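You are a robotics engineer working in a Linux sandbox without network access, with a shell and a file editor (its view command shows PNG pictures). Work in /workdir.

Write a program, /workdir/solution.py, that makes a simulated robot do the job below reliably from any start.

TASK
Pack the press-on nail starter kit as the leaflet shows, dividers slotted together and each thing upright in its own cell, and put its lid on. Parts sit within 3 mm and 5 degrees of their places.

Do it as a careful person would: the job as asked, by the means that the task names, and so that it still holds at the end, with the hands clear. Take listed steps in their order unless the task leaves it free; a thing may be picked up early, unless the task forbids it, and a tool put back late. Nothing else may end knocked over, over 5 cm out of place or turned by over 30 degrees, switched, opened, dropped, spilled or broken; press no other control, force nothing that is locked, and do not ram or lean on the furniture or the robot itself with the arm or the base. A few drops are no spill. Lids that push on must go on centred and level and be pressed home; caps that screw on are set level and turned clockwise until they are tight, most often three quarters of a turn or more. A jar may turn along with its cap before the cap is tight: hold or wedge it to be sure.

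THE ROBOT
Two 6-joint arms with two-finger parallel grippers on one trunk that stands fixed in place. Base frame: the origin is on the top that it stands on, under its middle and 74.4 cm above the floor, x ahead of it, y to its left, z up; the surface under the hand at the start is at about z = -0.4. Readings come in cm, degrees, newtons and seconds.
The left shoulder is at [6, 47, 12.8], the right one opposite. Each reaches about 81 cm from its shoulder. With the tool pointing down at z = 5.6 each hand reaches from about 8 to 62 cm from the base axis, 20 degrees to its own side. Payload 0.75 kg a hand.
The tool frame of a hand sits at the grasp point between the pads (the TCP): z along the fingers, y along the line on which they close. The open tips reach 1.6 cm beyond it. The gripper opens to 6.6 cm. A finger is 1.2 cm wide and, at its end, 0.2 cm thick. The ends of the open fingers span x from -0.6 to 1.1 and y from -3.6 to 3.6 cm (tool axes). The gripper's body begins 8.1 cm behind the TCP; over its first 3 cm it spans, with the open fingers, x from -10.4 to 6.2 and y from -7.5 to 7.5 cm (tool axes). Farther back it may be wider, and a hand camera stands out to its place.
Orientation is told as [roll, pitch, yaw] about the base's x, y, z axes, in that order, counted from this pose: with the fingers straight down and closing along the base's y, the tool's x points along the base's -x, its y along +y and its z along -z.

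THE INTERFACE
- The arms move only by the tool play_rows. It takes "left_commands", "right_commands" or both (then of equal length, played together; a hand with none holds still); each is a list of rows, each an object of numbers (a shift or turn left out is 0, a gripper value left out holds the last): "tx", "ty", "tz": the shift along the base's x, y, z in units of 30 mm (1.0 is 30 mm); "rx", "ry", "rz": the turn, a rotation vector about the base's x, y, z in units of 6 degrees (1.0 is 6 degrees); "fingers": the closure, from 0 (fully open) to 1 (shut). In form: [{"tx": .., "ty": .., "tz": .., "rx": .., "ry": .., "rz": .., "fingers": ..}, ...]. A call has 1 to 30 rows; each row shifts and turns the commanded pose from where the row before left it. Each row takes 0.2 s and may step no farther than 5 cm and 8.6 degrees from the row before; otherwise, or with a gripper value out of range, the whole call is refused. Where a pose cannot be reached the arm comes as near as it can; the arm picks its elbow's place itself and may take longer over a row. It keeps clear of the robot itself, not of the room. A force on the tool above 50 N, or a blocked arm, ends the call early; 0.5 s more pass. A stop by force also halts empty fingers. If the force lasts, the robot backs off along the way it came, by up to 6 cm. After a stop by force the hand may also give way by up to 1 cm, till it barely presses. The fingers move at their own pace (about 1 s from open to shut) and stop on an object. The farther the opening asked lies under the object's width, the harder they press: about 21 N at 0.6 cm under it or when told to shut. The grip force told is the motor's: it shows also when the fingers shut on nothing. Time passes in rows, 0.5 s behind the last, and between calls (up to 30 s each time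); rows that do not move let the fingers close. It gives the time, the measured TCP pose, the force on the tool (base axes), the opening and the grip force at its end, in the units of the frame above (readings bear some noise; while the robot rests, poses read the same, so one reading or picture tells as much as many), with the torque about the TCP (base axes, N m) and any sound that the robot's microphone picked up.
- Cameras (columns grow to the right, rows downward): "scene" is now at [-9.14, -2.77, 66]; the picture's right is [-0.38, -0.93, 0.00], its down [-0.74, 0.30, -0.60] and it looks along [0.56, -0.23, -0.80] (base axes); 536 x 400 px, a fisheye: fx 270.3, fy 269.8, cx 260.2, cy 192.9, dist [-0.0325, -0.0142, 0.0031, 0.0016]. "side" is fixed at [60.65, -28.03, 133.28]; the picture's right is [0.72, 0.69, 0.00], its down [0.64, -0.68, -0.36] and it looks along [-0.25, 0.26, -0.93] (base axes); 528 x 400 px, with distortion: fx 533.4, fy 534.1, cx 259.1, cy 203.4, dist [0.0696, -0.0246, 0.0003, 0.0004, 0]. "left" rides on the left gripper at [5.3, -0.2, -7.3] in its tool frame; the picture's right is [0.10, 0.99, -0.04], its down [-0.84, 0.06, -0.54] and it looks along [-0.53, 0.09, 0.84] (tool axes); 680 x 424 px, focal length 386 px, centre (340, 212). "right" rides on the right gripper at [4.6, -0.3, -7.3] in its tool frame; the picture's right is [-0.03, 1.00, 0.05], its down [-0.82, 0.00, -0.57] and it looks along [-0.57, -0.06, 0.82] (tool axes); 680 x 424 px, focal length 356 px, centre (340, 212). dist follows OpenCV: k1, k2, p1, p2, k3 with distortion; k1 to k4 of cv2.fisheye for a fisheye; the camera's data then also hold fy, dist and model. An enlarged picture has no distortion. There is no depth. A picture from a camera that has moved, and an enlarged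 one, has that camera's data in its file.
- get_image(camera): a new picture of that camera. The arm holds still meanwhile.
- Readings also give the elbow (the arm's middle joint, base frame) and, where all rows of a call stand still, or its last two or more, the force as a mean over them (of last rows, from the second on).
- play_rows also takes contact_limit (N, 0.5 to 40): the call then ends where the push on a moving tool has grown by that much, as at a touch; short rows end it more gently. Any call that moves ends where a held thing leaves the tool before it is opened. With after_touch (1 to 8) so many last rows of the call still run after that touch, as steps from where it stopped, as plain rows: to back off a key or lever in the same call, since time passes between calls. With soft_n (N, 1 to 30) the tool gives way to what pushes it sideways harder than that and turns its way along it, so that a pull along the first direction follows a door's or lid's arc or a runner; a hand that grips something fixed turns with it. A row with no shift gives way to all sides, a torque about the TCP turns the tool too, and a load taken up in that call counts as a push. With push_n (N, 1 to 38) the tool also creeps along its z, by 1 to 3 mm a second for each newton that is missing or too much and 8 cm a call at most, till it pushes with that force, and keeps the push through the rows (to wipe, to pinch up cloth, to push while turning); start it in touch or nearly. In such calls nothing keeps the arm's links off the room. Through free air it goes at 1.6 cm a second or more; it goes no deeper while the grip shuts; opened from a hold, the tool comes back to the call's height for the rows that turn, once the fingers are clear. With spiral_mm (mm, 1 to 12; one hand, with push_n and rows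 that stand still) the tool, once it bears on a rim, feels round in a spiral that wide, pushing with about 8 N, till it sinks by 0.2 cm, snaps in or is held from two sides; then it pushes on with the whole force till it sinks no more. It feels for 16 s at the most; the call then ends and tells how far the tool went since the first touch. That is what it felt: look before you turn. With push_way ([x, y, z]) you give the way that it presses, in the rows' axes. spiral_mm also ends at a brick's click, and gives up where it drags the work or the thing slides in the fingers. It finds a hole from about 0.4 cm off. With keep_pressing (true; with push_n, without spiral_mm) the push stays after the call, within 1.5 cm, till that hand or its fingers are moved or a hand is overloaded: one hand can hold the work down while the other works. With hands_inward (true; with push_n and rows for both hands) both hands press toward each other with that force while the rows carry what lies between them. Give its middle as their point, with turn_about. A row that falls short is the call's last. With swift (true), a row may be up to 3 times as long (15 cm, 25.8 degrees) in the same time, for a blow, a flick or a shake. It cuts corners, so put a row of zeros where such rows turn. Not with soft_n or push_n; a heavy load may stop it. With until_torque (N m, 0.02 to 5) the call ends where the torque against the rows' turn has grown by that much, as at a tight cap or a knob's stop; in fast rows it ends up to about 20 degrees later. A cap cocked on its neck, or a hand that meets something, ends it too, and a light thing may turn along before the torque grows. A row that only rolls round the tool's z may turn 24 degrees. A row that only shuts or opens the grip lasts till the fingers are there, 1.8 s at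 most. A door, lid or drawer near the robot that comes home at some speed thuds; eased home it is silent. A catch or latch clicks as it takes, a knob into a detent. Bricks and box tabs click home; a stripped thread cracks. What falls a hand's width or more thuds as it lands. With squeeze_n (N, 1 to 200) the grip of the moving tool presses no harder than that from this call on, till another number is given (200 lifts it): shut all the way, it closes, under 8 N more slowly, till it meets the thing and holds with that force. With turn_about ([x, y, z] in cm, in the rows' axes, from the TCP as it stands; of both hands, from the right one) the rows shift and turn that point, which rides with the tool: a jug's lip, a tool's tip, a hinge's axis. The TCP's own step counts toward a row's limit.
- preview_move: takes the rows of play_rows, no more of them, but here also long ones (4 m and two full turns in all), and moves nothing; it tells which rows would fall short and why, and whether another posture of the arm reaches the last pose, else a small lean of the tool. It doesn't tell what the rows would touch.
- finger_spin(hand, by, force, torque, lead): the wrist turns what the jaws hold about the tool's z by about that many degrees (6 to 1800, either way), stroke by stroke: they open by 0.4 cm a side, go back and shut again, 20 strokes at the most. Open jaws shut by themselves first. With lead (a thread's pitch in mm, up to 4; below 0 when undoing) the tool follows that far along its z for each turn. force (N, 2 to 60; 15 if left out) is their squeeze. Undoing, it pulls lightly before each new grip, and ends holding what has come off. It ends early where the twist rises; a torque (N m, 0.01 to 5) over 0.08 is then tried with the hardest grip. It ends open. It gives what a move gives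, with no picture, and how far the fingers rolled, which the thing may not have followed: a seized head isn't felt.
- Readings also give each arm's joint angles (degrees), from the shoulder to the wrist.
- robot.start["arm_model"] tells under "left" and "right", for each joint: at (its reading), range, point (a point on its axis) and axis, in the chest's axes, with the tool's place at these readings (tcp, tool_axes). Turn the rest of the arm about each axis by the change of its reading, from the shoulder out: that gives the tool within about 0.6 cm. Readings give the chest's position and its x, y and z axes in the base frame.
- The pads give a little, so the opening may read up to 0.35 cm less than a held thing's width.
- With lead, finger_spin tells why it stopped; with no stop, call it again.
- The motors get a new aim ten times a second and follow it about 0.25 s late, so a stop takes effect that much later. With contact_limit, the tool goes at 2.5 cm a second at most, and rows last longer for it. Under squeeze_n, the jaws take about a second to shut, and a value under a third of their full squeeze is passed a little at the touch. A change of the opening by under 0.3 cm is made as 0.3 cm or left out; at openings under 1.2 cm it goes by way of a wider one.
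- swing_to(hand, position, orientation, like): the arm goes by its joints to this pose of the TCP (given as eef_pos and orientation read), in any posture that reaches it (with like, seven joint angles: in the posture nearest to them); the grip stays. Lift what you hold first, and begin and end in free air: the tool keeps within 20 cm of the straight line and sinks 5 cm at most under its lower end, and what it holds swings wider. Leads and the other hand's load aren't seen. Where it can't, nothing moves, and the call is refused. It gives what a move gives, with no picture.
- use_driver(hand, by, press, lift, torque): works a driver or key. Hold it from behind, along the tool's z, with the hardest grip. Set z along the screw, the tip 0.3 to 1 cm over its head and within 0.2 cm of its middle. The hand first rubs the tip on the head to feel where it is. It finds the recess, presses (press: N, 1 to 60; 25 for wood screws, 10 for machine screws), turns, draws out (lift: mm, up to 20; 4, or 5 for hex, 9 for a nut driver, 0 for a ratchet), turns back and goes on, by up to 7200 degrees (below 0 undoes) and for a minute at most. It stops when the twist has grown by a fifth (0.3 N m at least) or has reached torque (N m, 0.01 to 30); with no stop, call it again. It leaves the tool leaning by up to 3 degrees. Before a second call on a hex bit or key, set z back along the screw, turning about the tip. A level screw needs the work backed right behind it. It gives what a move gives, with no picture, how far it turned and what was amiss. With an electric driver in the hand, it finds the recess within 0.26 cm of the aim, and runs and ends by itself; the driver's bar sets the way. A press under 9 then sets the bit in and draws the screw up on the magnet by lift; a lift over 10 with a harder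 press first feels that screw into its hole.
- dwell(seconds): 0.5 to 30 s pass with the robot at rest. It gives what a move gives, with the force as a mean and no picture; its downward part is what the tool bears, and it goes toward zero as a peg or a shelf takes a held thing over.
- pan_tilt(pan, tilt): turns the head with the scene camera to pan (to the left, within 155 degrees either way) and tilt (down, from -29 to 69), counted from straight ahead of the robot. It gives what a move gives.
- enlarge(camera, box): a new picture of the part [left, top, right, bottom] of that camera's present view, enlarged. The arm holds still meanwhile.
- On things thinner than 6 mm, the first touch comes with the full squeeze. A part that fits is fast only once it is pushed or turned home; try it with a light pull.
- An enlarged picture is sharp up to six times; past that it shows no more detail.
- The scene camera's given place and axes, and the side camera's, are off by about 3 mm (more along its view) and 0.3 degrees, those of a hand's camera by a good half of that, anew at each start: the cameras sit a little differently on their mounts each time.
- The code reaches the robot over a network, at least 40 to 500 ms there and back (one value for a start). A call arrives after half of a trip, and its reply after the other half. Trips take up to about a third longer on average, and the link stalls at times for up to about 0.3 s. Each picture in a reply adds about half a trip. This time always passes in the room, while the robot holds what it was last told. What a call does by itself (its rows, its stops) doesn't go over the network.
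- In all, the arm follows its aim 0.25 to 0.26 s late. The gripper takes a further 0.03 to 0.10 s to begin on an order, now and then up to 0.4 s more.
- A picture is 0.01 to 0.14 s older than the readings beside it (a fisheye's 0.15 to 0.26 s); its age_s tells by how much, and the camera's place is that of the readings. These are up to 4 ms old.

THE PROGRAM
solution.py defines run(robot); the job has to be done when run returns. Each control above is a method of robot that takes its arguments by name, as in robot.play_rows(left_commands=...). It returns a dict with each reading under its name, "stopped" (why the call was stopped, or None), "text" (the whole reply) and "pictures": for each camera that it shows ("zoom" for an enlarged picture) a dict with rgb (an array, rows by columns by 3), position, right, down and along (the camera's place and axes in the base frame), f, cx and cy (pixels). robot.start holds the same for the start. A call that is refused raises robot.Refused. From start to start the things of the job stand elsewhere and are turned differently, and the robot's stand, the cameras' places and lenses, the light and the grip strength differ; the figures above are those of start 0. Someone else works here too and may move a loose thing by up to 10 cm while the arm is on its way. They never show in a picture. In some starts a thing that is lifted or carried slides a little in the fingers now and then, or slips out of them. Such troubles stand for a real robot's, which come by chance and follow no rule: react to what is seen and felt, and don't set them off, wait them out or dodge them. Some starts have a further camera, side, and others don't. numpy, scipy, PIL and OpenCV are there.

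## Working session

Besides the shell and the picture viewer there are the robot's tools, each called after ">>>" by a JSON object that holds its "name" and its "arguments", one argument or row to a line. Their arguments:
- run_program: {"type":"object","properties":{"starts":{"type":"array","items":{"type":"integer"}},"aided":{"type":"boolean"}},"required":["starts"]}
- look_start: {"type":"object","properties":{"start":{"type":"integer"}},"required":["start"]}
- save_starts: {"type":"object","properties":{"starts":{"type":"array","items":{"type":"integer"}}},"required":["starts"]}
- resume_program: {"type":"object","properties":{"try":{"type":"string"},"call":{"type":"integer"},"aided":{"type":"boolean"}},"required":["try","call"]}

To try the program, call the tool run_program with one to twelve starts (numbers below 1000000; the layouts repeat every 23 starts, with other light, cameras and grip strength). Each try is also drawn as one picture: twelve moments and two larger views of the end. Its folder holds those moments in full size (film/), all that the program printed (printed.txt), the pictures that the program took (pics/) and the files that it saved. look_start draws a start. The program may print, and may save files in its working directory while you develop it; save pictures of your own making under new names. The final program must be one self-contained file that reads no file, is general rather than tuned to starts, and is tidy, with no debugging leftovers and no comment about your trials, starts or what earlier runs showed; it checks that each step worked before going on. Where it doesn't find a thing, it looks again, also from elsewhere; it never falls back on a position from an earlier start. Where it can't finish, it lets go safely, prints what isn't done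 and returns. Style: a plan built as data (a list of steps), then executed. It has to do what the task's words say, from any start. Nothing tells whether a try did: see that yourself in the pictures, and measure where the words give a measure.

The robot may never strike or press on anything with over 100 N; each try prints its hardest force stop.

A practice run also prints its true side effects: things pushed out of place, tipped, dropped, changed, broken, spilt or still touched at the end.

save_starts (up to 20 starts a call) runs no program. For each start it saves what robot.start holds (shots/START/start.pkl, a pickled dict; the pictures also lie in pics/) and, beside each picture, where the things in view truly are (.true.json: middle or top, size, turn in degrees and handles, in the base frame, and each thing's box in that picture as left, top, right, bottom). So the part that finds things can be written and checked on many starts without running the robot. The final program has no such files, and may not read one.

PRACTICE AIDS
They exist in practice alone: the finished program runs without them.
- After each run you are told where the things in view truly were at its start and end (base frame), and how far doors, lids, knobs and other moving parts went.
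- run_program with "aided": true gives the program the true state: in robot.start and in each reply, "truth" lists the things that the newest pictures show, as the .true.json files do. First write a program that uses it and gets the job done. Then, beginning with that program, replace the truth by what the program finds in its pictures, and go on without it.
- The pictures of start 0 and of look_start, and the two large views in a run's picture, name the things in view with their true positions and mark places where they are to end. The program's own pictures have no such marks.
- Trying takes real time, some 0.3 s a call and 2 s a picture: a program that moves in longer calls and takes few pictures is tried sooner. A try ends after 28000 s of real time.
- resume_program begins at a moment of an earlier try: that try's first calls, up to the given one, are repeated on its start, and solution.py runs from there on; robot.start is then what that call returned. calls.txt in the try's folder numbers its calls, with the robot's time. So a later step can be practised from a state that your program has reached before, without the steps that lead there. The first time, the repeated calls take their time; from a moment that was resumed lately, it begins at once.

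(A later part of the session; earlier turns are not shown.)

```bash
cd /workdir && cat src/40_arm.py src/45_plan.py
```

```text
# ---------------------------------------------------------------- the arms

DOWN = twist([0, 0, 0, 0, np.pi, 0])
JOINT_AXES = (2, 1, 1, 2, 1, 2)
FULL_OPENING = 6.6
TIP, PAD_MIDDLE = 1.56, 0.3

# In the tool's frame: the rail, the housing, the camera and the wrist.
BULK = Shape([block((-3, 3), (-7.8, 7.8), (-10.4, -7.4)), block((-10.8, -3), (-2.6, 2.6), (-17, -10.5)),
              block((3, 6.9), (-1.3, 1.3), (-9.6, -6.8)), block((-3.8, 2.8), (-2.8, 2.8), (-22, -10.4))])
# Cross sections of a finger: z, the span in x, and the span outward from its pad.
FINGER = np.array([(TIP, -0.23, 0.79, 0.03, 0.16), (-2.4, -1.8, 1.72, 0.48, 1.45),
                   (-4.3, -2.3, 3.0, 0.6, 2.3), (-6.5, -2.6, 3.0, 0.75, 2.65)])


def finger_points(opening, side, sections=FINGER):
    z, low, high, inner, outer = np.transpose(sections)
    return np.vstack([np.c_[x, side * (opening / 2 + y), z] for x in (low, (low + high) / 2, high)
                      for y in (inner, outer)])


class Trouble(Exception):
    """Something is not as it should be for going on."""


class Linkage:
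    """An arm as its readings have it. Angles count from an arm that points straight up."""

    def __init__(self, start, hand):
        model = start["arm_model"][hand]
        points = np.array([model["point"][k] for k in (1, 3, 5)] + [model["tcp"]])
        self.shoulder = start["chest position"] + points[0] @ np.array(start["chest axes"])
        self.upper, self.fore, self.hand = norm(np.diff(points, axis=0))

    def frames(self, q):
        """The frame of each joint and, last, that of the tool."""
        pose, frames = at(*self.shoulder), []
        for angle, axis, length in zip(q, JOINT_AXES, (0, self.upper, self.fore, 0, 0, self.hand)):
            frames.append(pose @ twist(angle * np.eye(6)[3 + axis]))
            pose = frames[-1] @ at(z=length)
        return np.array(frames + [pose])

    def pose(self, q):
        return self.frames(q)[-1]

    def solve(self, pose):
        """Joint angles for a tool pose; the elbow comes out straight if it is out of reach."""
        upper, fore = self.upper, self.fore
        wrist = pose[:3, 3] - self.hand * pose[:3, 2] - self.shoulder
        bend = np.arccos(np.clip((wrist @ wrist - upper ** 2 - fore ** 2) / (2 * upper * fore), -1, 1))
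        lean = np.arctan2(norm(wrist[:2]), wrist[2]) - np.arctan2(fore * np.sin(bend), upper + fore * np.cos(bend))
        swing = np.arctan2(wrist[1], wrist[0])
        rest = twist([0, 0, 0, 0, -lean - bend, 0]) @ at(yaw=-swing) @ pose
        return np.array([swing, lean, bend, np.arctan2(rest[1, 2], rest[0, 2]),
                         np.arccos(np.clip(rest[2, 2], -1, 1)), np.arctan2(rest[2, 1], -rest[2, 0])])

    def jacobian(self, q):
        """Per joint: the tool's shift in the base's axes and its turn in its own."""
        frames = self.frames(q)
        axes = frames[range(6), :3, JOINT_AXES]
        return np.hstack([np.cross(axes, frames[6, :3, 3] - frames[:6, :3, 3]), axes @ frames[6, :3, :3]]).T

    def levers(self, q):
        """The lever that the arm's weight has on each joint, in forearm lengths."""
        frames = self.frames(q)
        axes = frames[range(6), :3, JOINT_AXES]
        arms = apply(frames[6], [0, 0, -self.hand / 2]) - frames[:6, :3, 3]
        arms[1] += 0.55 * (frames[2, :3, 3] - frames[1, :3, 3])
        return (axes[:, 0] * arms[:, 1] - axes[:, 1] * arms[:, 0]) / self.fore


class Calibration:
    """Where the tool truly is for given readings; a Kalman filter fed by the hand camera."""

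    OFFSET, FLEX, BASE, TOOL, LOCAL = (slice(k, k + 6) for k in range(0, 30, 6))
    SPREAD = np.concatenate([
        np.array([0.8, 0.8, 0.8, 2.5, 2.5, 2.5]) * DEG, np.array([0, 0.4, 0.4, 1, 1, 0]) * DEG,
        [0.6] * 3 + [0.4 * DEG] * 3, [0.06] * 3 + [0.25 * DEG] * 3, [0.06] * 3 + [0.15 * DEG] * 3, [0.01]])

    def __init__(self, linkage):
        self.linkage, self.q = linkage, np.zeros(6)
        self.state, self.covariance = np.zeros(len(self.SPREAD)), np.diag(self.SPREAD ** 2)

    def pose(self, q, change=0.0):
        state = self.state + change
        pose = self.linkage.pose(q + state[self.OFFSET] + state[self.FLEX] * self.linkage.levers(q))
        pose[:3, 3] *= 1 + state[-1]
        return twist(state[self.BASE]) @ pose @ twist(state[self.TOOL] + state[self.LOCAL])

    def solve(self, pose):
        state = self.state
        pose = inverse(twist(state[self.BASE])) @ pose @ inverse(twist(state[self.TOOL] + state[self.LOCAL]))
        pose[:3, 3] /= 1 + state[-1]
        q = self.linkage.solve(pose) - state[self.OFFSET]
        return q - state[self.FLEX] * self.linkage.levers(q)

    def sensitivity(self):
        back = inverse(self.pose(self.q))
        return np.array([untwist(back @ self.pose(self.q, 1e-5 * e)) for e in np.eye(len(self.state))]).T / 1e-5

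    def predict(self, q):
        """Lets the local correction fade with the way gone. Returns the tool's pose and covariance."""
        kept = np.ones(len(self.state))
        kept[self.LOCAL] = 0.93 * np.exp(-np.sum(((q - self.q) / [0.5, 0.7, 0.7, 1, 1, 2]) ** 2))
        self.q, self.state = q, self.state * kept
        self.covariance = self.covariance * np.outer(kept, kept) + np.diag((1 - kept ** 2) * self.SPREAD ** 2)
        sensitivity = self.sensitivity()
        return self.pose(q), sensitivity @ self.covariance @ sensitivity.T

    def correct(self, pose, covariance):
        """Takes in the tool's pose and covariance from a fit that began with the prediction."""
        sensitivity = self.sensitivity()
        predicted = sensitivity @ self.covariance @ sensitivity.T
        gain = self.covariance @ sensitivity.T @ np.linalg.inv(predicted)
        self.state = self.state + gain @ untwist(inverse(self.pose(self.q)) @ pose)
        self.state = self.state + gain @ untwist(inverse(self.pose(self.q)) @ pose)
        self.covariance = self.covariance - gain @ (predicted - covariance) @ gain.T


class Motors:
    """Turns wanted joint angles into rows, leading each joint by its sag and its friction.

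    Both are learnt from the readings, and so is the commanded pose, which the robot does not tell.
    """

    SAG, FRICTION = slice(6, 12), slice(12, 18)

    def __init__(self, linkage, q):
        self.linkage = linkage
        self.state = np.r_[np.zeros(6), 0, 0.59, 0.56, 1.5, 1.5, 0, 0.26, 0.58, 0.46, 0.11, 0.1, 0.32] * DEG
        self.covariance = np.diag((0.15 * self.state) ** 2)
        self.anchor(q, 0.3)

    def anchor(self, q, doubt):
        """Guesses the commanded pose anew from where the arm rests."""
        self.command = self.linkage.pose(q + 0.8 * self.state[self.SAG] * self.linkage.levers(q))
        self.covariance = block_diag(np.diag([doubt] * 3 + [1.5 * doubt * DEG] * 3) ** 2, self.covariance[6:, 6:])
        self.direction = np.zeros(6)

    def rows(self, q, path):
        rows = []
        for aim in path:
            self.direction = np.sign(aim - q) * (np.abs(aim - q) > np.array([4, 5, 6, 8, 8, 12]) * 0.01 * DEG)
            q = np.where(self.direction, aim, q)
            lead = self.state[self.SAG] * self.linkage.levers(aim) + self.state[self.FRICTION] * self.direction
            command = self.linkage.pose(aim + lead)
            step = np.r_[(command - self.command)[:3, 3] / 3, untwist(command @ inverse(self.command))[3:] / (6 * DEG)]
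            pieces = int(max(norm(step[:3]) / 1.6, norm(step[3:]) / 1.4)) + 1
            rows += [dict(zip(("tx", "ty", "tz", "rx", "ry", "rz"), map(float, step / pieces)))] * pieces
            self.command = command
        return rows

    def learn(self, before, q):
        """Learns from how far the joints that have just moved freely trail the command."""
        to_joints = np.linalg.pinv(self.linkage.jacobian(q))
        model = np.hstack([-to_joints, np.diag(self.linkage.levers(q)), np.diag(self.direction)])
        noise = to_joints @ np.diag([0.05] * 3 + [0.1 * DEG] * 3) ** 2 @ to_joints.T + np.eye(6) * (0.11 * DEG) ** 2
        self.covariance[:6, :6] += np.diag([0.015] * 3 + [0.02 * DEG] * 3) ** 2
        surprise = wrap(self.linkage.solve(self.command) - q) - model @ self.state
        expected = model @ self.covariance @ model.T + noise
        use = ((q - before) * self.direction > 0.1 * DEG) & (surprise ** 2 < 12 * expected.diagonal())
        if use.any():
            gain = self.covariance @ model[use].T @ np.linalg.inv(expected[np.ix_(use, use)])
            self.state = self.state + gain @ surprise[use]
            self.covariance = self.covariance - gain @ model[use] @ self.covariance
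            self.command = at(*self.state[:3]) @ self.command @ twist([0, 0, 0, *self.state[3:6]])
            self.state[:6] = 0


class Arm:
    """One arm with its gripper and camera. Poses given to it are true ones."""

    def __init__(self, robot, hand):
        self.robot, self.hand = robot, hand
        self.linkage = Linkage(robot.start, hand)
        self.calibration = Calibration(self.linkage)
        self.tool = Body(np.eye(4))
        self.held, self.grasp, self.source, self.attempts = None, None, None, 0
        self.read(robot.start)
        self.motors = Motors(self.linkage, self.q)
        self.mount = inverse(self.tool.pose) @ View(robot.start["pictures"][hand]).pose
        self.rest = at(*self.linkage.shoulder * [1, 0.96, 0] + [20, 0, 28]) @ DOWN

    def read(self, reply):
        pose = at(*reply[self.hand + "_eef_pos"])
        pose[:3, :3] = Rotation.from_euler("xyz", reply[self.hand + "_orientation"], degrees=True).as_matrix()
        self.q = self.linkage.solve(pose @ DOWN)
        self.tool.pose = self.calibration.pose(self.q)
        self.opening = reply[self.hand + "_gripper_width"]

    def play(self, rows, **options):
        try:
            reply = self.robot.play_rows(**{self.hand + "_commands": rows}, **options)
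            self.read(reply)
            reason = reply["stopped"]
        except self.robot.Refused as refusal:
            reason = refusal
        if reason:
            self.motors.anchor(self.q, 1.0)
            raise Trouble(f"the {self.hand} arm stopped: {reason}")

    def follow(self, path, touching=False):
        """Goes through these joint angles, one row each."""
        before = self.q
        rows = self.motors.rows(self.q, path)
        for first in range(0, len(rows), 30):
            self.play(rows[first:first + 30])
        if np.abs(wrap(self.q - path[-1])).max() > 8 * DEG:
            self.motors.anchor(self.q, 1.0)
            raise Trouble(f"the {self.hand} arm fell short")
        if not touching:
            self.motors.learn(before, self.q)

    def line(self, start, end, pace):
        """Joint angles along a straight line, at a pace in cm a row."""
        shift, turn = end[:3, 3] - start[:3, 3], untwist(inverse(start) @ end)[3:]
        count = int(max(norm(shift), norm(turn) * 20) / pace) + 1
        return [self.calibration.solve(at(*share * shift) @ start @ twist([0, 0, 0, *share * turn]))
                for share in np.arange(1, count + 1) / count]

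    def move(self, pose, pace=1.0, touching=False):
        self.follow(self.line(self.tool.pose, pose, pace), touching)

    def align(self, pose, points, play, offset=np.eye(4), pace=1.0):
        """Brings a frame, offset from the tool, to a pose, until its points are right within a play along its axes."""
        self.move(pose @ inverse(offset), pace)
        goal, extra = self.calibration.solve(pose @ inverse(offset)), np.zeros(6)
        for patience in np.linspace(1, 1.8, 10):
            miss = apply(inverse(pose) @ self.tool.pose @ offset, points) - points
            if np.all(np.abs(miss) < np.multiply(play, patience)):
                break
            before = self.q
            self.follow([goal + extra])
            stuck = (goal - self.q) * np.sign(goal - before) > 0.5 * np.abs(goal - before)
            extra = np.clip(extra + 0.6 * (goal - self.q), -0.3 * DEG, 0.3 * DEG) * stuck

    def set_fingers(self, opening):
        if abs(opening - self.opening) > 0.15:
            self.play([{"fingers": float(np.clip(1 - opening / FULL_OPENING, 0, 1))}])

    def shut(self, grasp):
        """Grips. A thick thing is met slowly first, so that it is not jolted."""
        for squeeze in (5, grasp.squeeze) if grasp.width > 0.6 else (grasp.squeeze,):
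            self.play([{"fingers": 1.0}], squeeze_n=squeeze)

    def grips(self, grasp):
        return max(0.25 * grasp.width, grasp.width - 0.45) < self.opening < grasp.width + 0.3

    def view(self):
        view = View(self.robot.get_image(camera=self.hand)["pictures"][self.hand])
        view.pose, view.parent = self.mount, self.tool
        return view

    def hide_fingers(self, view, margin):
        for side, sections in itertools.product(SIDES, zip(FINGER, FINGER[1:])):
            view.hide(apply(self.tool.pose, finger_points(self.opening, side, sections)), margin)

    def hide(self, view):
        """Marks what the whole arm covers in a head view."""
        self.hide_fingers(view, 0.002 * view.f)
        for solid in BULK.solids:
            view.hide(apply(self.tool.pose, solid), 0.002 * view.f)
        joints = self.linkage.frames(self.q)[[1, 2, 4], :3, 3]
        ball = 4.5 * unit(np.array(list(itertools.product((-1, 0, 1), repeat=3))))
        for ends in (joints[:2], joints[1:]):
            view.hide((ends[:, None] + ball).reshape(-1, 3), 1)

    def find_mount(self):
        """Corrects the camera's place on the gripper by the outlines of the open fingers."""
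        view, scene = self.view(), Scene()
        scene.ground, scene.tones["finger"] = tone(np.full((2, 2, 3), 170)), tone([COLOURS["finger"]] * 2)
        shape = Shape([(finger_points(self.opening, side, FINGER[:2]), "finger") for side in SIDES])
        fingers = Body(np.eye(4), shape, self.tool)
        for side in SIDES:
            view.hide(apply(self.tool.pose, finger_points(self.opening, side, FINGER[1:])), 8)
        fit(scene, [(view, fingers)], {view: np.diag([0.16] * 3 + [0.2 * DEG] * 3) ** 2}, (26, 18, 12, 8, 5, 3, 2, 2))
        found = support(view, scene.edges(view, fingers), 2.5).mean() > 0.5
        if found:
            self.mount = view.pose
        return found


# ---------------------------------------------------------------- choosing grasps and ways

# pose: the tool in the part's frame; opening: of the fingers before and after they hold it; squeeze: in N.
Grasp = namedtuple("Grasp", "pose width opening squeeze", defaults=[200])
# A pose to leave a part in, at an extra cost, coming down by some rise.
End = namedtuple("End", "extra pose rise step")
# before: the other arm's route to the source, if that is in the air.
Route = namedtuple("Route", "cost arm grasp source destination end before", defaults=[None] * 6)
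BULK_POINTS = np.vstack([np.linspace(*BULK.points[ends], 6) for ends in BULK.ends])
FINGER_SECTIONS = np.vstack([np.linspace(*FINGER[:2], 10), np.linspace(*FINGER[1:3], 4)[1:], FINGER[3]])
FINE_SECTIONS = np.vstack([np.linspace(*ends, 70) for ends in zip(FINGER, FINGER[1:])])
PADS = at(PAD_MIDDLE, 0, TIP - 0.6)


def alike(part, pose):
    """All poses in which the part looks as it does in this one."""
    turns = part.kind.turns or 24
    return [pose @ at(yaw=2 * np.pi * k / turns) for k in range(turns)]


def both_fingers(opening, sections=FINGER_SECTIONS):
    return np.vstack([finger_points(opening, side, sections) for side in SIDES])


def grasps(part, any_way):
    """The ways of holding a part: from above by its grips, or any way that its shape allows."""
    flips = (0, np.pi) if part.kind.turns == 1 or any_way and part.kind.turns == 2 else (0,)
    grips, tilts = part.kind.grips, (0, 12, -12, 24, -24, 34, -34)
    if any_way:
        grips, tilts = grips + part.kind.spare_grips, range(-180, 180, 10)
    for grip, flip, tilt in itertools.product(grips, flips, tilts):
        spot = at(*(part.scale - 1) * grip.spot[:3, 3]) @ grip.spot @ at(yaw=flip)
        pose = spot @ twist([0, 0, 0, 0, tilt * DEG, 0]) @ DOWN @ at(-PAD_MIDDLE, 0, grip.depth - TIP)
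        width = grip.width * part.scale
        if part.shape.distance(apply(pose, np.vstack([both_fingers(width + 0.2), BULK_POINTS]))).min() > 0:
            yield Grasp(pose, width, max(width + 0.7, 1.3), 6 if grip is EDGE_GRIP else 200)


def strain(arm, pose):
    """How awkward a tool pose is for an arm; infinite if it is out of its range."""
    _, _, bend, roll, pitch, spin = np.abs(arm.calibration.solve(pose)) / DEG
    if not (24 < bend < 135 and roll < 110 and 22 < pitch < 119 and spin < 165):
        return np.inf
    return (max(45 - bend, 0) / 12) ** 2 + (max(35 - pitch, 0) / 10) ** 2 + (max(spin - 150, 0) / 15) ** 2


def gripper_shape(opening):
    return Shape([(solid, None) for solid in BULK.solids]
                 + [(finger_points(opening, side, ends), None) for side in SIDES for ends in zip(FINGER, FINGER[1:])])


def crowding(pose, opening, obstacles):
    """How poor a tool pose is for the room that it leaves; infinite if there is none."""
    finger_room = clearance(apply(pose, both_fingers(opening)), obstacles, 0.6)
    if -0.08 < finger_room < 0.4:
        # A thin wall may pass between the first, sparse points.
        finger_room = clearance(apply(pose, both_fingers(opening, FINE_SECTIONS)), obstacles, finger_room)
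    bulk_room = clearance(apply(pose, BULK_POINTS), obstacles, 2.5)
    if finger_room <= -0.08 or bulk_room < 0.6:
        return np.inf
    return ((0.6 - finger_room) / 0.4) ** 4 + (2.5 - bulk_room) ** 2


class Planner:
    """Weighs the ways of moving one part, with everything else where it is now."""

    def __init__(self, scene, arms, part):
        self.arms, self.part, self.costs = arms, part, {}
        table = Body(at(z=scene.table), Shape([block((-20, 90), (-70, 70), (-5, -0.2))]))
        self.obstacles = scene.others(part) + [Body(np.eye(4), STANDS), table]

    def cost(self, arm, pose, opening, rise):
        """How poor a pose is for gripping or letting go, if the tool must rise so far from it."""
        key = (arm.hand, pose.round(3).tobytes(), opening, rise)
        if key not in self.costs:
            lean = np.arccos(np.clip(-pose[2, 2], -1, 1))
            cost = max(strain(arm, pose), strain(arm, at(z=rise) @ pose)) if lean < 62 * DEG else np.inf
            if cost < np.inf:
                housing_in_view = max(unit(pose[:2, 3] + [9, 0]) @ unit(pose[:2, 0]) + 0.4, 0)
                cost += crowding(pose, opening, self.obstacles) + (lean / (28 * DEG)) ** 2
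                cost += 1.2 * housing_in_view ** 2 + 0.1 * (1 + pose[0, 0])
            self.costs[key] = cost
        return self.costs[key]

    def best_end(self, arm, grasp, ends):
        """The least cost of a grasp at any of the ends, with the part's pose and the end for it."""
        return min(((end.extra + self.cost(arm, pose @ grasp.pose, grasp.opening, end.rise), pose, end)
                    for end in ends for pose in alike(self.part, end.pose)), key=FIRST)

    def takes(self, source, holder):
        """The beginnings of all routes from a pose, the cheapest first."""
        if holder:
            return [Route(0, holder, holder.grasp._replace(pose=inverse(self.part.pose)), source)]
        routes = []
        for arm, grasp in itertools.product(self.arms, grasps(self.part, source[2, 2] < np.cos(4 * DEG))):
            cost, start, _ = self.best_end(arm, grasp, [End(0, source, 7.0, None)])
            if cost < np.inf:
                routes.append(Route(cost, arm, grasp, start))
        return sorted(routes, key=FIRST)

    def finished(self, take, ends):
        cost, destination, end = self.best_end(take.arm, take.grasp, ends)
        return take._replace(cost=take.cost + cost, destination=destination, end=end)

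    def route(self, source, ends, holder=None):
        """The best arm and grasp for taking the part from a pose to one of the ends."""
        best = Route(np.inf)
        for take in self.takes(source, holder):
            if take.cost < best.cost:
                best = min(best, self.finished(take, ends), key=FIRST)
        return best

    def relay(self, source, ends, holder=None):
        """The best route on which one hand holds the part out in the air, and the other takes it on."""
        best, onward = Route(np.inf), {}
        meeting = at(23, 0, 13 + self.part.shape.radius)
        for give in self.takes(source, holder)[:40]:
            taker = next(arm for arm in self.arms if arm is not give.arm)
            if taker not in onward:
                onward[taker] = [self.finished(Route(0, taker, grasp), ends) for grasp in grasps(self.part, False)]
            giver = Body(give.grasp.pose, gripper_shape(give.grasp.opening))
            for route, turn in itertools.product(onward[taker], alike(self.part, np.eye(4))):
                tool = turn @ route.grasp.pose
                if give.cost + route.cost < best.cost and abs(tool[:3, 2] @ giver.pose[:3, 2]) < 0.6:
                    up = -unit(tool[:3, 2] + giver.pose[:3, 2])
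                    left = unit(giver.pose[:3, 2] - tool[:3, 2]) * np.sign(taker.linkage.shoulder[1])
                    pose = meeting @ block_diag([np.cross(left, up), left, up], 1) @ at(*-self.part.shape.middle)
                    cost = give.cost + route.cost + crowding(tool, route.grasp.opening, [giver])
                    cost += strain(give.arm, pose @ giver.pose) + strain(taker, pose @ tool)
                    relay = route._replace(cost=cost, source=pose @ turn, before=give._replace(destination=pose))
                    best = min(best, relay, key=FIRST)
        return best._replace(cost=best.cost + 10)


def lowest(pose, points):
    return apply(pose, points)[:, 2].min()


def sweep(arm, load, start, end):
    """Joint angles for a smooth swing between two poses on which no point of the load dips."""
    first, last = arm.calibration.solve(start), arm.calibration.solve(end)
    turn = np.abs(last - first) / DEG
    count = int(1.3 * max(norm(end[:3, 3] - start[:3, 3]) / 3.8, (turn[0] + turn[5]) / 8, turn.max() / 7)) + 1
    path = []
    for time in np.arange(1, count + 1) / count:
        share = time - np.sin(2 * np.pi * time) / 20
        pose = arm.calibration.pose(first + share * (last - first))
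        pose[2, 3] += (1 - share) * lowest(start, load) + share * lowest(end, load) - lowest(pose, load)
        path.append(arm.calibration.solve(pose))
    return path


def way(scene, arm, end):
    """Joint angles that take the tool up, over everything and clear of the leaflet, and down to a pose."""
    load = np.vstack([both_fingers(arm.opening, FINGER), BULK_POINTS])
    if arm.held:
        load = np.vstack([load, apply(arm.held.pose, arm.held.shape.points)])
    standing = scene.others(arm.tool)
    tall = [body for body in standing if body.name == "leaflet"] + [Body(np.eye(4), STANDS)]
    top = max([body.points()[:, 2].max() for body in standing if body not in tall], default=0)
    start = arm.tool.pose
    first, last = (at(z=max(top + 2 - lowest(pose, load), 0)) @ pose for pose in (start, end))
    best = (-np.inf, None)
    for back in (0, 5, 10, 15):
        turning_x = max(first[0, 3], last[0, 3]) - back
        detour = [at(x=turning_x - pose[0, 3]) @ pose for pose in (first, last) if pose[0, 3] > turning_x]
        stops = [first, *detour, last]
        path = [q for ends in zip(stops, stops[1:]) for q in sweep(arm, load, *ends)]
        room = [clearance(apply(arm.calibration.pose(q), load), tall, 3.0) for q in path]
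        best = max(best, (min(room) - 0.05 * back, path), key=FIRST)
        if min(room) == 3.0:
            break
    rise = arm.line(start, first, 1.2) if first[2, 3] > start[2, 3] else []
    sink = arm.line(last, end, 1.2) if last[2, 3] > end[2, 3] else []
    return rise + best[1] + sink
```

```bash
cd /workdir && sed -n 1,320p src/50_job.py
```

```text
# ---------------------------------------------------------------- the plan

# Put a part on a base, at a goal in the base's frame, passing through gates on the way down.
# Let go at some height above the goal; below 0 the part is pressed home.
Step = namedtuple("Step", "part base goal gates release", defaults=[-0.3])
# At this height above its goal the part enters something narrow, with so much play along its
# x and y. It may have more room there if it is skewed by some yaw or shifted along its x.
Gate = namedtuple("Gate", "height play skew shift", defaults=[0.0, 0.0])

CELL_THINGS = ["glue", "oil", "buffer block", "lotion", "base coat", "top coat", "remover", "glitter"]
CASES = ["red case", "blue case"]
# Where the leaflet's panels 4, 5 and 7 show what is in each cell and pocket, from left to right.
CELL_SPOTS = [(805, 155), (846, 163), (885, 168), (927, 183), (73, 407), (115, 416), (156, 430), (198, 440)]
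POCKET_SPOTS = [(585, 368), (658, 385)]


def make_plan(cells, pockets):
    """The leaflet's steps in nominal sizes, in stages that are each checked before the next."""
    snug = (0.06, 0.06)
    ribs = Gate(3.2, (0.15, 0.09))
    slot = [Gate(6.2, (0.1, 0.2), skew=20 * DEG), ribs, Gate(1.6, (0.1, 0.12))]
    cell = [Gate(6.2, (0.2, 0.2)), Gate(1.1, (0.15, 0.15))]
    return [
        [Step("long divider", "box", at(0, 0, FLOOR), [Gate(6.2, (0.12, 0.3), skew=14 * DEG), ribs])],
        [Step(f"short divider {k + 1}", "box", at(x * PITCH, 0, FLOOR, 90 * DEG), slot)
         for k, x in enumerate((0, 1, -1))],
        [Step(name, "box", at((k % 4 - 1.5) * PITCH, (0.5 - k // 4) * PITCH, FLOOR), cell, 0.12)
         for k, name in enumerate(cells)],
        [Step("upper tier", "box", at(0, 0, RIM - 0.45), [Gate(0.45, snug)])],
        [Step(name, "upper tier", at(side * 4.55, 0, 0.8),
              [Gate(2.3, (0.1, 0.15), shift=side * 0.25), Gate(0.65, snug, shift=-side * 0.08)])
         for side, name in zip((-1, 1), pockets)],
        [Step("lid", "upper tier", at(0, 0, 1.35), [Gate(1.7, snug)], -0.8)],
    ]


def read_leaflet(scene, view, leaflet, spots, names):
    """Which of the named things the leaflet shows at each spot, by their colours."""
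    patches = [apply(leaflet.pose, on_leaflet(square_grid(6, 2) + spot) * leaflet.scale) for spot in spots]
    seen = np.median(tone(lookup(view.rgb, view.project(patches))), 1)
    known = np.array([scene.tones[KINDS[name].solids[0][1]][1] for name in names])
    return [names[k] for k in linear_sum_assignment(norm((seen[:, None] - known)[..., 1:]) ** 2)[1]]


# ---------------------------------------------------------------- keeping track of things

def corners(part):
    """The corners of a part's bounding box; those at even places are the lower ones."""
    return np.array(block(*zip(part.shape.low, part.shape.high))[0])


def follow_slide(scene, views, part, frame, angle):
    """Slides a part in a frame's x-z plane and turns it about its y axis, if the views clearly ask for that."""
    pitches = np.unique(square_grid(angle, 0.16 / part.shape.radius))
    poses = [frame @ twist([0, 0, 0, 0, pitch, 0]) @ inverse(frame) @ part.world() for pitch in pitches]
    shifts = np.insert(square_grid(1.2, 0.12), 1, 0, axis=1) @ frame[:3, :3].T
    scores, count = np.zeros((len(poses), len(shifts))), 0
    for view in views:
        edges = scene.edges(view, part, 3 + part.shape.radius / 2)
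        slope_map = slopes(view, 0.05 * view.f / norm(part.middle() - view.world()[:3, 3]))
        count += len(edges.local)
        for k, pose in enumerate(poses if len(edges.local) else []):
            points = apply(pose, edges.local)
            normal = across(view, points, edges.along @ pose[:3, :3].T)[1]
            pixels = view.project(points + shifts[:, None])
            scores[k] += edge_scores(slope_map, pixels, normal, edges.step) * len(points)
    change = np.hypot(pitches[:, None] * part.shape.radius, norm(shifts))
    scores *= 1 - 0.1 * change
    k, j = np.unravel_index(scores.argmax(), scores.shape)
    slid = scores[k, j] > max(5 + 1.3 * scores[change < 0.2].max(), 8 + 0.2 * count)
    if slid:
        part.place(at(*shifts[j]) @ poses[k])
    return slid


class Bench:
    """The robot, and what it knows of the things before it."""

    def __init__(self, robot):
        self.robot, self.scene = robot, Scene()
        self.arms = [Arm(robot, "left"), Arm(robot, "right")]
        self.parts = {name: Part(name, 1.0 if name == "leaflet" else 0.96) for name in KINDS}
        self.head, self.astray = None, set()
        self.last_in_order, self.last_points = None, {}

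    def holder(self, part):
        return next((arm for arm in self.arms if arm.held is part), None)

    def missing(self):
        return [part for part in self.parts.values() if part not in self.scene.bodies]

    def stack(self, part):
        """The part and those that it stands on, from the bottom up."""
        return [*self.stack(part.parent), part] if isinstance(part, Part) else []

    def park(self, arm):
        if norm((arm.tool.pose - arm.rest)[:3, 3]) > 5:
            arm.follow(way(self.scene, arm, arm.rest))

    def travel(self, arm, pose, beside=None):
        """Brings an arm to a pose, with the other one parked unless it is to stay beside it."""
        for other in self.arms:
            if other not in (arm, beside):
                self.park(other)
        arm.follow(way(self.scene, arm, pose))

    def overview(self):
        for arm in self.arms:
            self.park(arm)
        return self.head.panorama()

    def survey(self):
        """Finds the leaflet and the box, whose size gives that of the kit, and then the other parts."""
        scene, leaflet, box = self.scene, self.parts["leaflet"], self.parts["box"]
        for pan, tilt in ((0, 55), (8, 50), (-8, 60)):
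            self.head, scene.bodies = Head(self.robot, pan, tilt), []
            view = self.overview()
            map_ground(scene, view)
            for part, finder in ((leaflet, find_leaflet), (box, find)):
                if finder(scene, view, part) > PRESENT:
                    size_up(scene, view, part)
                    scene.bodies.append(part)
            if len(scene.bodies) == 2:
                break
        else:
            raise Trouble("the box or the leaflet is not in sight")
        for part in self.missing():
            part.resize(box.scale)
        self.search(view, [part for part in self.missing() if part.kind is not SHORT_DIVIDER])
        gauge_light(scene, view)
        for part in self.missing():
            part.pose = self.parts["long divider"].pose
        self.search(view, self.missing())
        for part in scene.bodies:
            learn_tones(scene, view, part)
        self.note(view)

    def search(self, view, wanted, doubtful=False):
        """Looks all over a head view for standing parts. In doubt, a hand camera has to confirm each."""
        scene = self.scene
        for part in wanted:
            last_seen, refuted = part.pose, []
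            while len(refuted) < 4 and find(scene, view, part, refuted) > PRESENT:
                if not doubtful or self.confirm(view, part):
                    scene.bodies.append(part)
                    break
                refuted.append(Body(part.pose, part.shape))
                part.pose = last_seen
            else:
                part.pose = last_seen
        for part in wanted:
            if part in scene.bodies and not doubtful:
                set_down(scene, view, part)

    def confirm(self, view, part):
        """Whether a hand camera, too, shows a standing part where a head view does."""
        set_down(self.scene, view, part)
        hand = self.peer(part.middle(), 0)
        fit(self.scene, [(view, part), (hand, part)], {part: self.looseness(part)}, (12, 8, 5, 3))
        return presence(self.scene, hand, part) > PRESENT

    def hover(self, arm, point, yaw, height):
        """Brings a hand camera to where it looks at a point, or as near as the arm easily reaches."""
        shoulder = arm.linkage.shoulder[:2]
        reach = point[:2] - 5 * np.array([np.cos(yaw), np.sin(yaw)]) - shoulder
        reach = np.maximum(reach, (10, -np.inf))
        self.travel(arm, at(*shoulder + unit(reach) * np.clip(norm(reach), 24, 54), height, yaw) @ DOWN)

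    def peer(self, point, turn):
        """A view of a point from the nearer empty hand, turned aside from the line of its arm."""
        arm = min(self.arms, key=lambda arm: (bool(arm.held), norm(point - arm.linkage.shoulder)))
        x, y, _ = point - arm.linkage.shoulder
        self.hover(arm, point, np.arctan2(y, max(x, 10)) + turn, 14 + point[2] / 2)
        view = self.head.balanced(self.hand_view(arm))
        view.attach(None)
        free = {view: spread(view, 0.1, 0.1, 0.3 * DEG, 0.3 * DEG)}
        fit(self.scene, [(view, part) for part in self.scene.bodies[1:]], free)
        return view

    def hunt(self, panorama, part):
        """Looks for a part in any pose with the hand cameras: where it seems to be, and then elsewhere."""
        scene, box, earlier = self.scene, self.parts["box"], copy.deepcopy(self.last_in_order)
        if part in self.last_points:
            earlier.hide(self.last_points[part], 1)
        sightings, guessed, tried = Sightings(scene, part, panorama, earlier), [part.pose], []
        if find(scene, panorama, part) and sightings.merit() > PRESENT:
            guessed.insert(0, part.pose)
        lookouts = [apply(pose, part.shape.middle) for pose in guessed]
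        lookouts += list(box.middle() + [(0, 0, 0), (0, 22, 0), (0, -22, 0), (8, 0, 0)])
        best, part.lit = (1.3 * PRESENT, guessed[-1]), 0.0
        for lookout in lookouts:
            sightings.add(self.peer(lookout * [1, 1, 0.5], 0))
            tried.append(sightings.likeliest(lookout, tried))
            for side in SIDES:
                sightings.add(self.peer(tried[-1], side * 90 * DEG))
            best = max(best, (sightings.pin_down(tried[-1], guessed), part.pose), key=FIRST)
            if best[0] > 2 * PRESENT:
                break
        part.pose = best[1]
        if part.pose is not guessed[-1]:
            scene.bodies.append(part)
            self.astray.add(part)
            if np.all(np.abs(apply(inverse(box.pose), part.middle()))[:2] < box.shape.high[:2]):
                part.attach(box)

    def note(self, view):
        """Keeps a panorama in which all is in order, to tell later what has changed."""
        map_ground(self.scene, view)
        self.last_in_order, self.last_points = view, {part: part.points() for part in self.scene.bodies}

    def lose(self, part, astray=True):
        """Notes that a part has to be looked for. If it is astray, it may have tumbled."""
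        self.scene.bodies.remove(part)
        part.attach(None)
        if astray:
            self.astray.add(part)

    def take_stock(self):
        """Checks, with the arms aside, that all is where it is thought to be, and looks for what is not."""
        view, box = self.overview(), self.parts["box"]
        for part in self.scene.bodies[1:]:
            if not part.parent and not self.locate(view, part):
                self.lose(part, astray=False)
        self.search(view, [part for part in self.missing() if part is box])
        close = self.head_view([box], 3)
        for part in self.scene.load(box):
            if "divider" not in part.name and part not in self.astray:
                fit(self.scene, [(close, part)], {part: self.looseness(part)})
        self.search(view, [part for part in self.missing() if part not in self.astray], doubtful=True)
        for part in self.missing():
            if part is not box:
                self.hunt(view, part)
        self.search(view, self.missing())
        if not self.missing() and not self.astray:
            self.note(view)

    def locate(self, view, part):
        """Follows a standing part to its place nearby. False if a head view has a good sight of it not being there."""
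        scene, turns = self.scene, part.has_yaw()
        if shown_pixels(scene, view, part)[2] < min(0.4, 2 / part.shape.radius):
            return True
        found = [(PRESENT * (0.8 + 0.06 * part.shape.radius), part.pose)]
        fit_level(scene, view, part, 0.3, 0, 3 * DEG * turns)
        found.append((presence(scene, view, part), part.pose))
        if found[1][0] < 0.4:
            level = part.foot()
            settle(scene, view, part, 1.5, np.arange(-10, 11, 2) * DEG if turns else [0])
            set_height(view, part, level)
            fit_level(scene, view, part, 0.3, 0, 3 * DEG * turns)
            found.append((presence(scene, view, part) - 0.05, part.pose))
        part.pose = max(found, key=FIRST)[1]
        return part.pose is not found[0][1]

    def head_view(self, parts, margin=1.5):
        """An enlarged view of these parts, with what the arms cover marked."""
        points = np.vstack([apply(part.world(), corners(part)) for part in parts])
        view = self.head.zoom(np.vstack([points + margin, points - margin]))
        for arm in self.arms:
            arm.hide(view)
        return view

    def hand_view(self, arm):
        view = arm.view()
        arm.hide_fingers(view, 7)
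        for other in self.arms:
            if other is not arm and other.held:
                other.hide(view)
        return view

    def looseness(self, part):
        """How far a part may be from where it is thought to be, as a covariance."""
        if part in self.astray:
            return spread(part, 0.25, 0.15, 3 * DEG, 3 * DEG * part.has_yaw())
        if part.parent in self.scene.bodies and part.name not in CELL_THINGS:
            return spread(part, 0.05, 0.12, 1.5 * DEG, 1 * DEG)
        if not self.holder(part):
            # The fuller the box, the more often its height has been measured.
            doubt = 0.25 if part.parent else 1 / len(self.scene.load(part))
            return spread(part, 0.25, 0.12 * doubt, 0.3 * DEG * doubt, 2 * DEG * part.has_yaw())
        to_part = inverse(part.pose)
        transfer = np.array([untwist(to_part @ twist(1e-4 * e) @ part.pose) for e in np.eye(6)]).T / 1e-4
        transfer[5] *= bool(part.kind.turns)
        slide = np.diag([0.15, 0.04, 0.15, 0.7 * DEG, 2 * DEG, 0.7 * DEG])
        return transfer @ slide ** 2 @ transfer.T + 1e-8 * np.eye(6)

    def look(self, arm, parts, rival=None, in_free_air=False):
        """Measures the tool and these parts in one fit to the hand camera and the head camera.

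        The parts are a stack from the bottom up, or one that the last is held over.
        A rival is another pose that the last may have.
        """
        scene, head, hand = self.scene, self.head_view(parts), self.hand_view(arm)
        standing, last = [part for part in parts if part is not arm.held], parts[-1]
        for part in standing:
            if not part.parent and part not in self.astray and not self.locate(head, part):
                self.lose(part, astray=False)
                raise Trouble(f"the {part.name} is not where it was")
        arm.tool.pose, covariance = arm.calibration.predict(arm.q)
        before = {body: body.pose for body in [arm.tool, *parts]}
        if covariance[3:, 3:].trace() > (1.5 * DEG) ** 2 and standing:
            swivel(scene, hand, standing, 8 * DEG)
        elif in_free_air:
            follow_slide(scene, (hand, head), last, arm.tool.pose @ PADS, 25 * DEG)
        elif last is arm.held:
            parts = standing if last.name in CELL_THINGS else parts
        elif parts == [last] or last.name in CELL_THINGS:
            level = at(*last.middle()) @ twist([0, 0, 0, np.pi / 2, 0, 0])
            follow_slide(scene, (hand, head), last, level, 8 * DEG * last.has_yaw())
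        loose = [part for part in parts if part is last or not part.parent]
        free = {arm.tool: covariance} | {part: self.looseness(part) for part in loose}
        dividers = [part for part in scene.bodies
                    if part.parent in standing and "divider" in part.name and part not in [last, *self.astray]]
        sights = [*itertools.product((hand, head), parts), *itertools.product([hand], dividers)]
        fitted = fit(scene, sights, free, (12, 10, 8, 5, 3, 2), {arm.tool: before[arm.tool]})
        if rival is not None:
            first = (1.15 * clarity(scene, (hand, head), [last]), last.pose)
            last.pose = rival
            fit(scene, [(hand, last), (head, last)], {last: free[last]})
```

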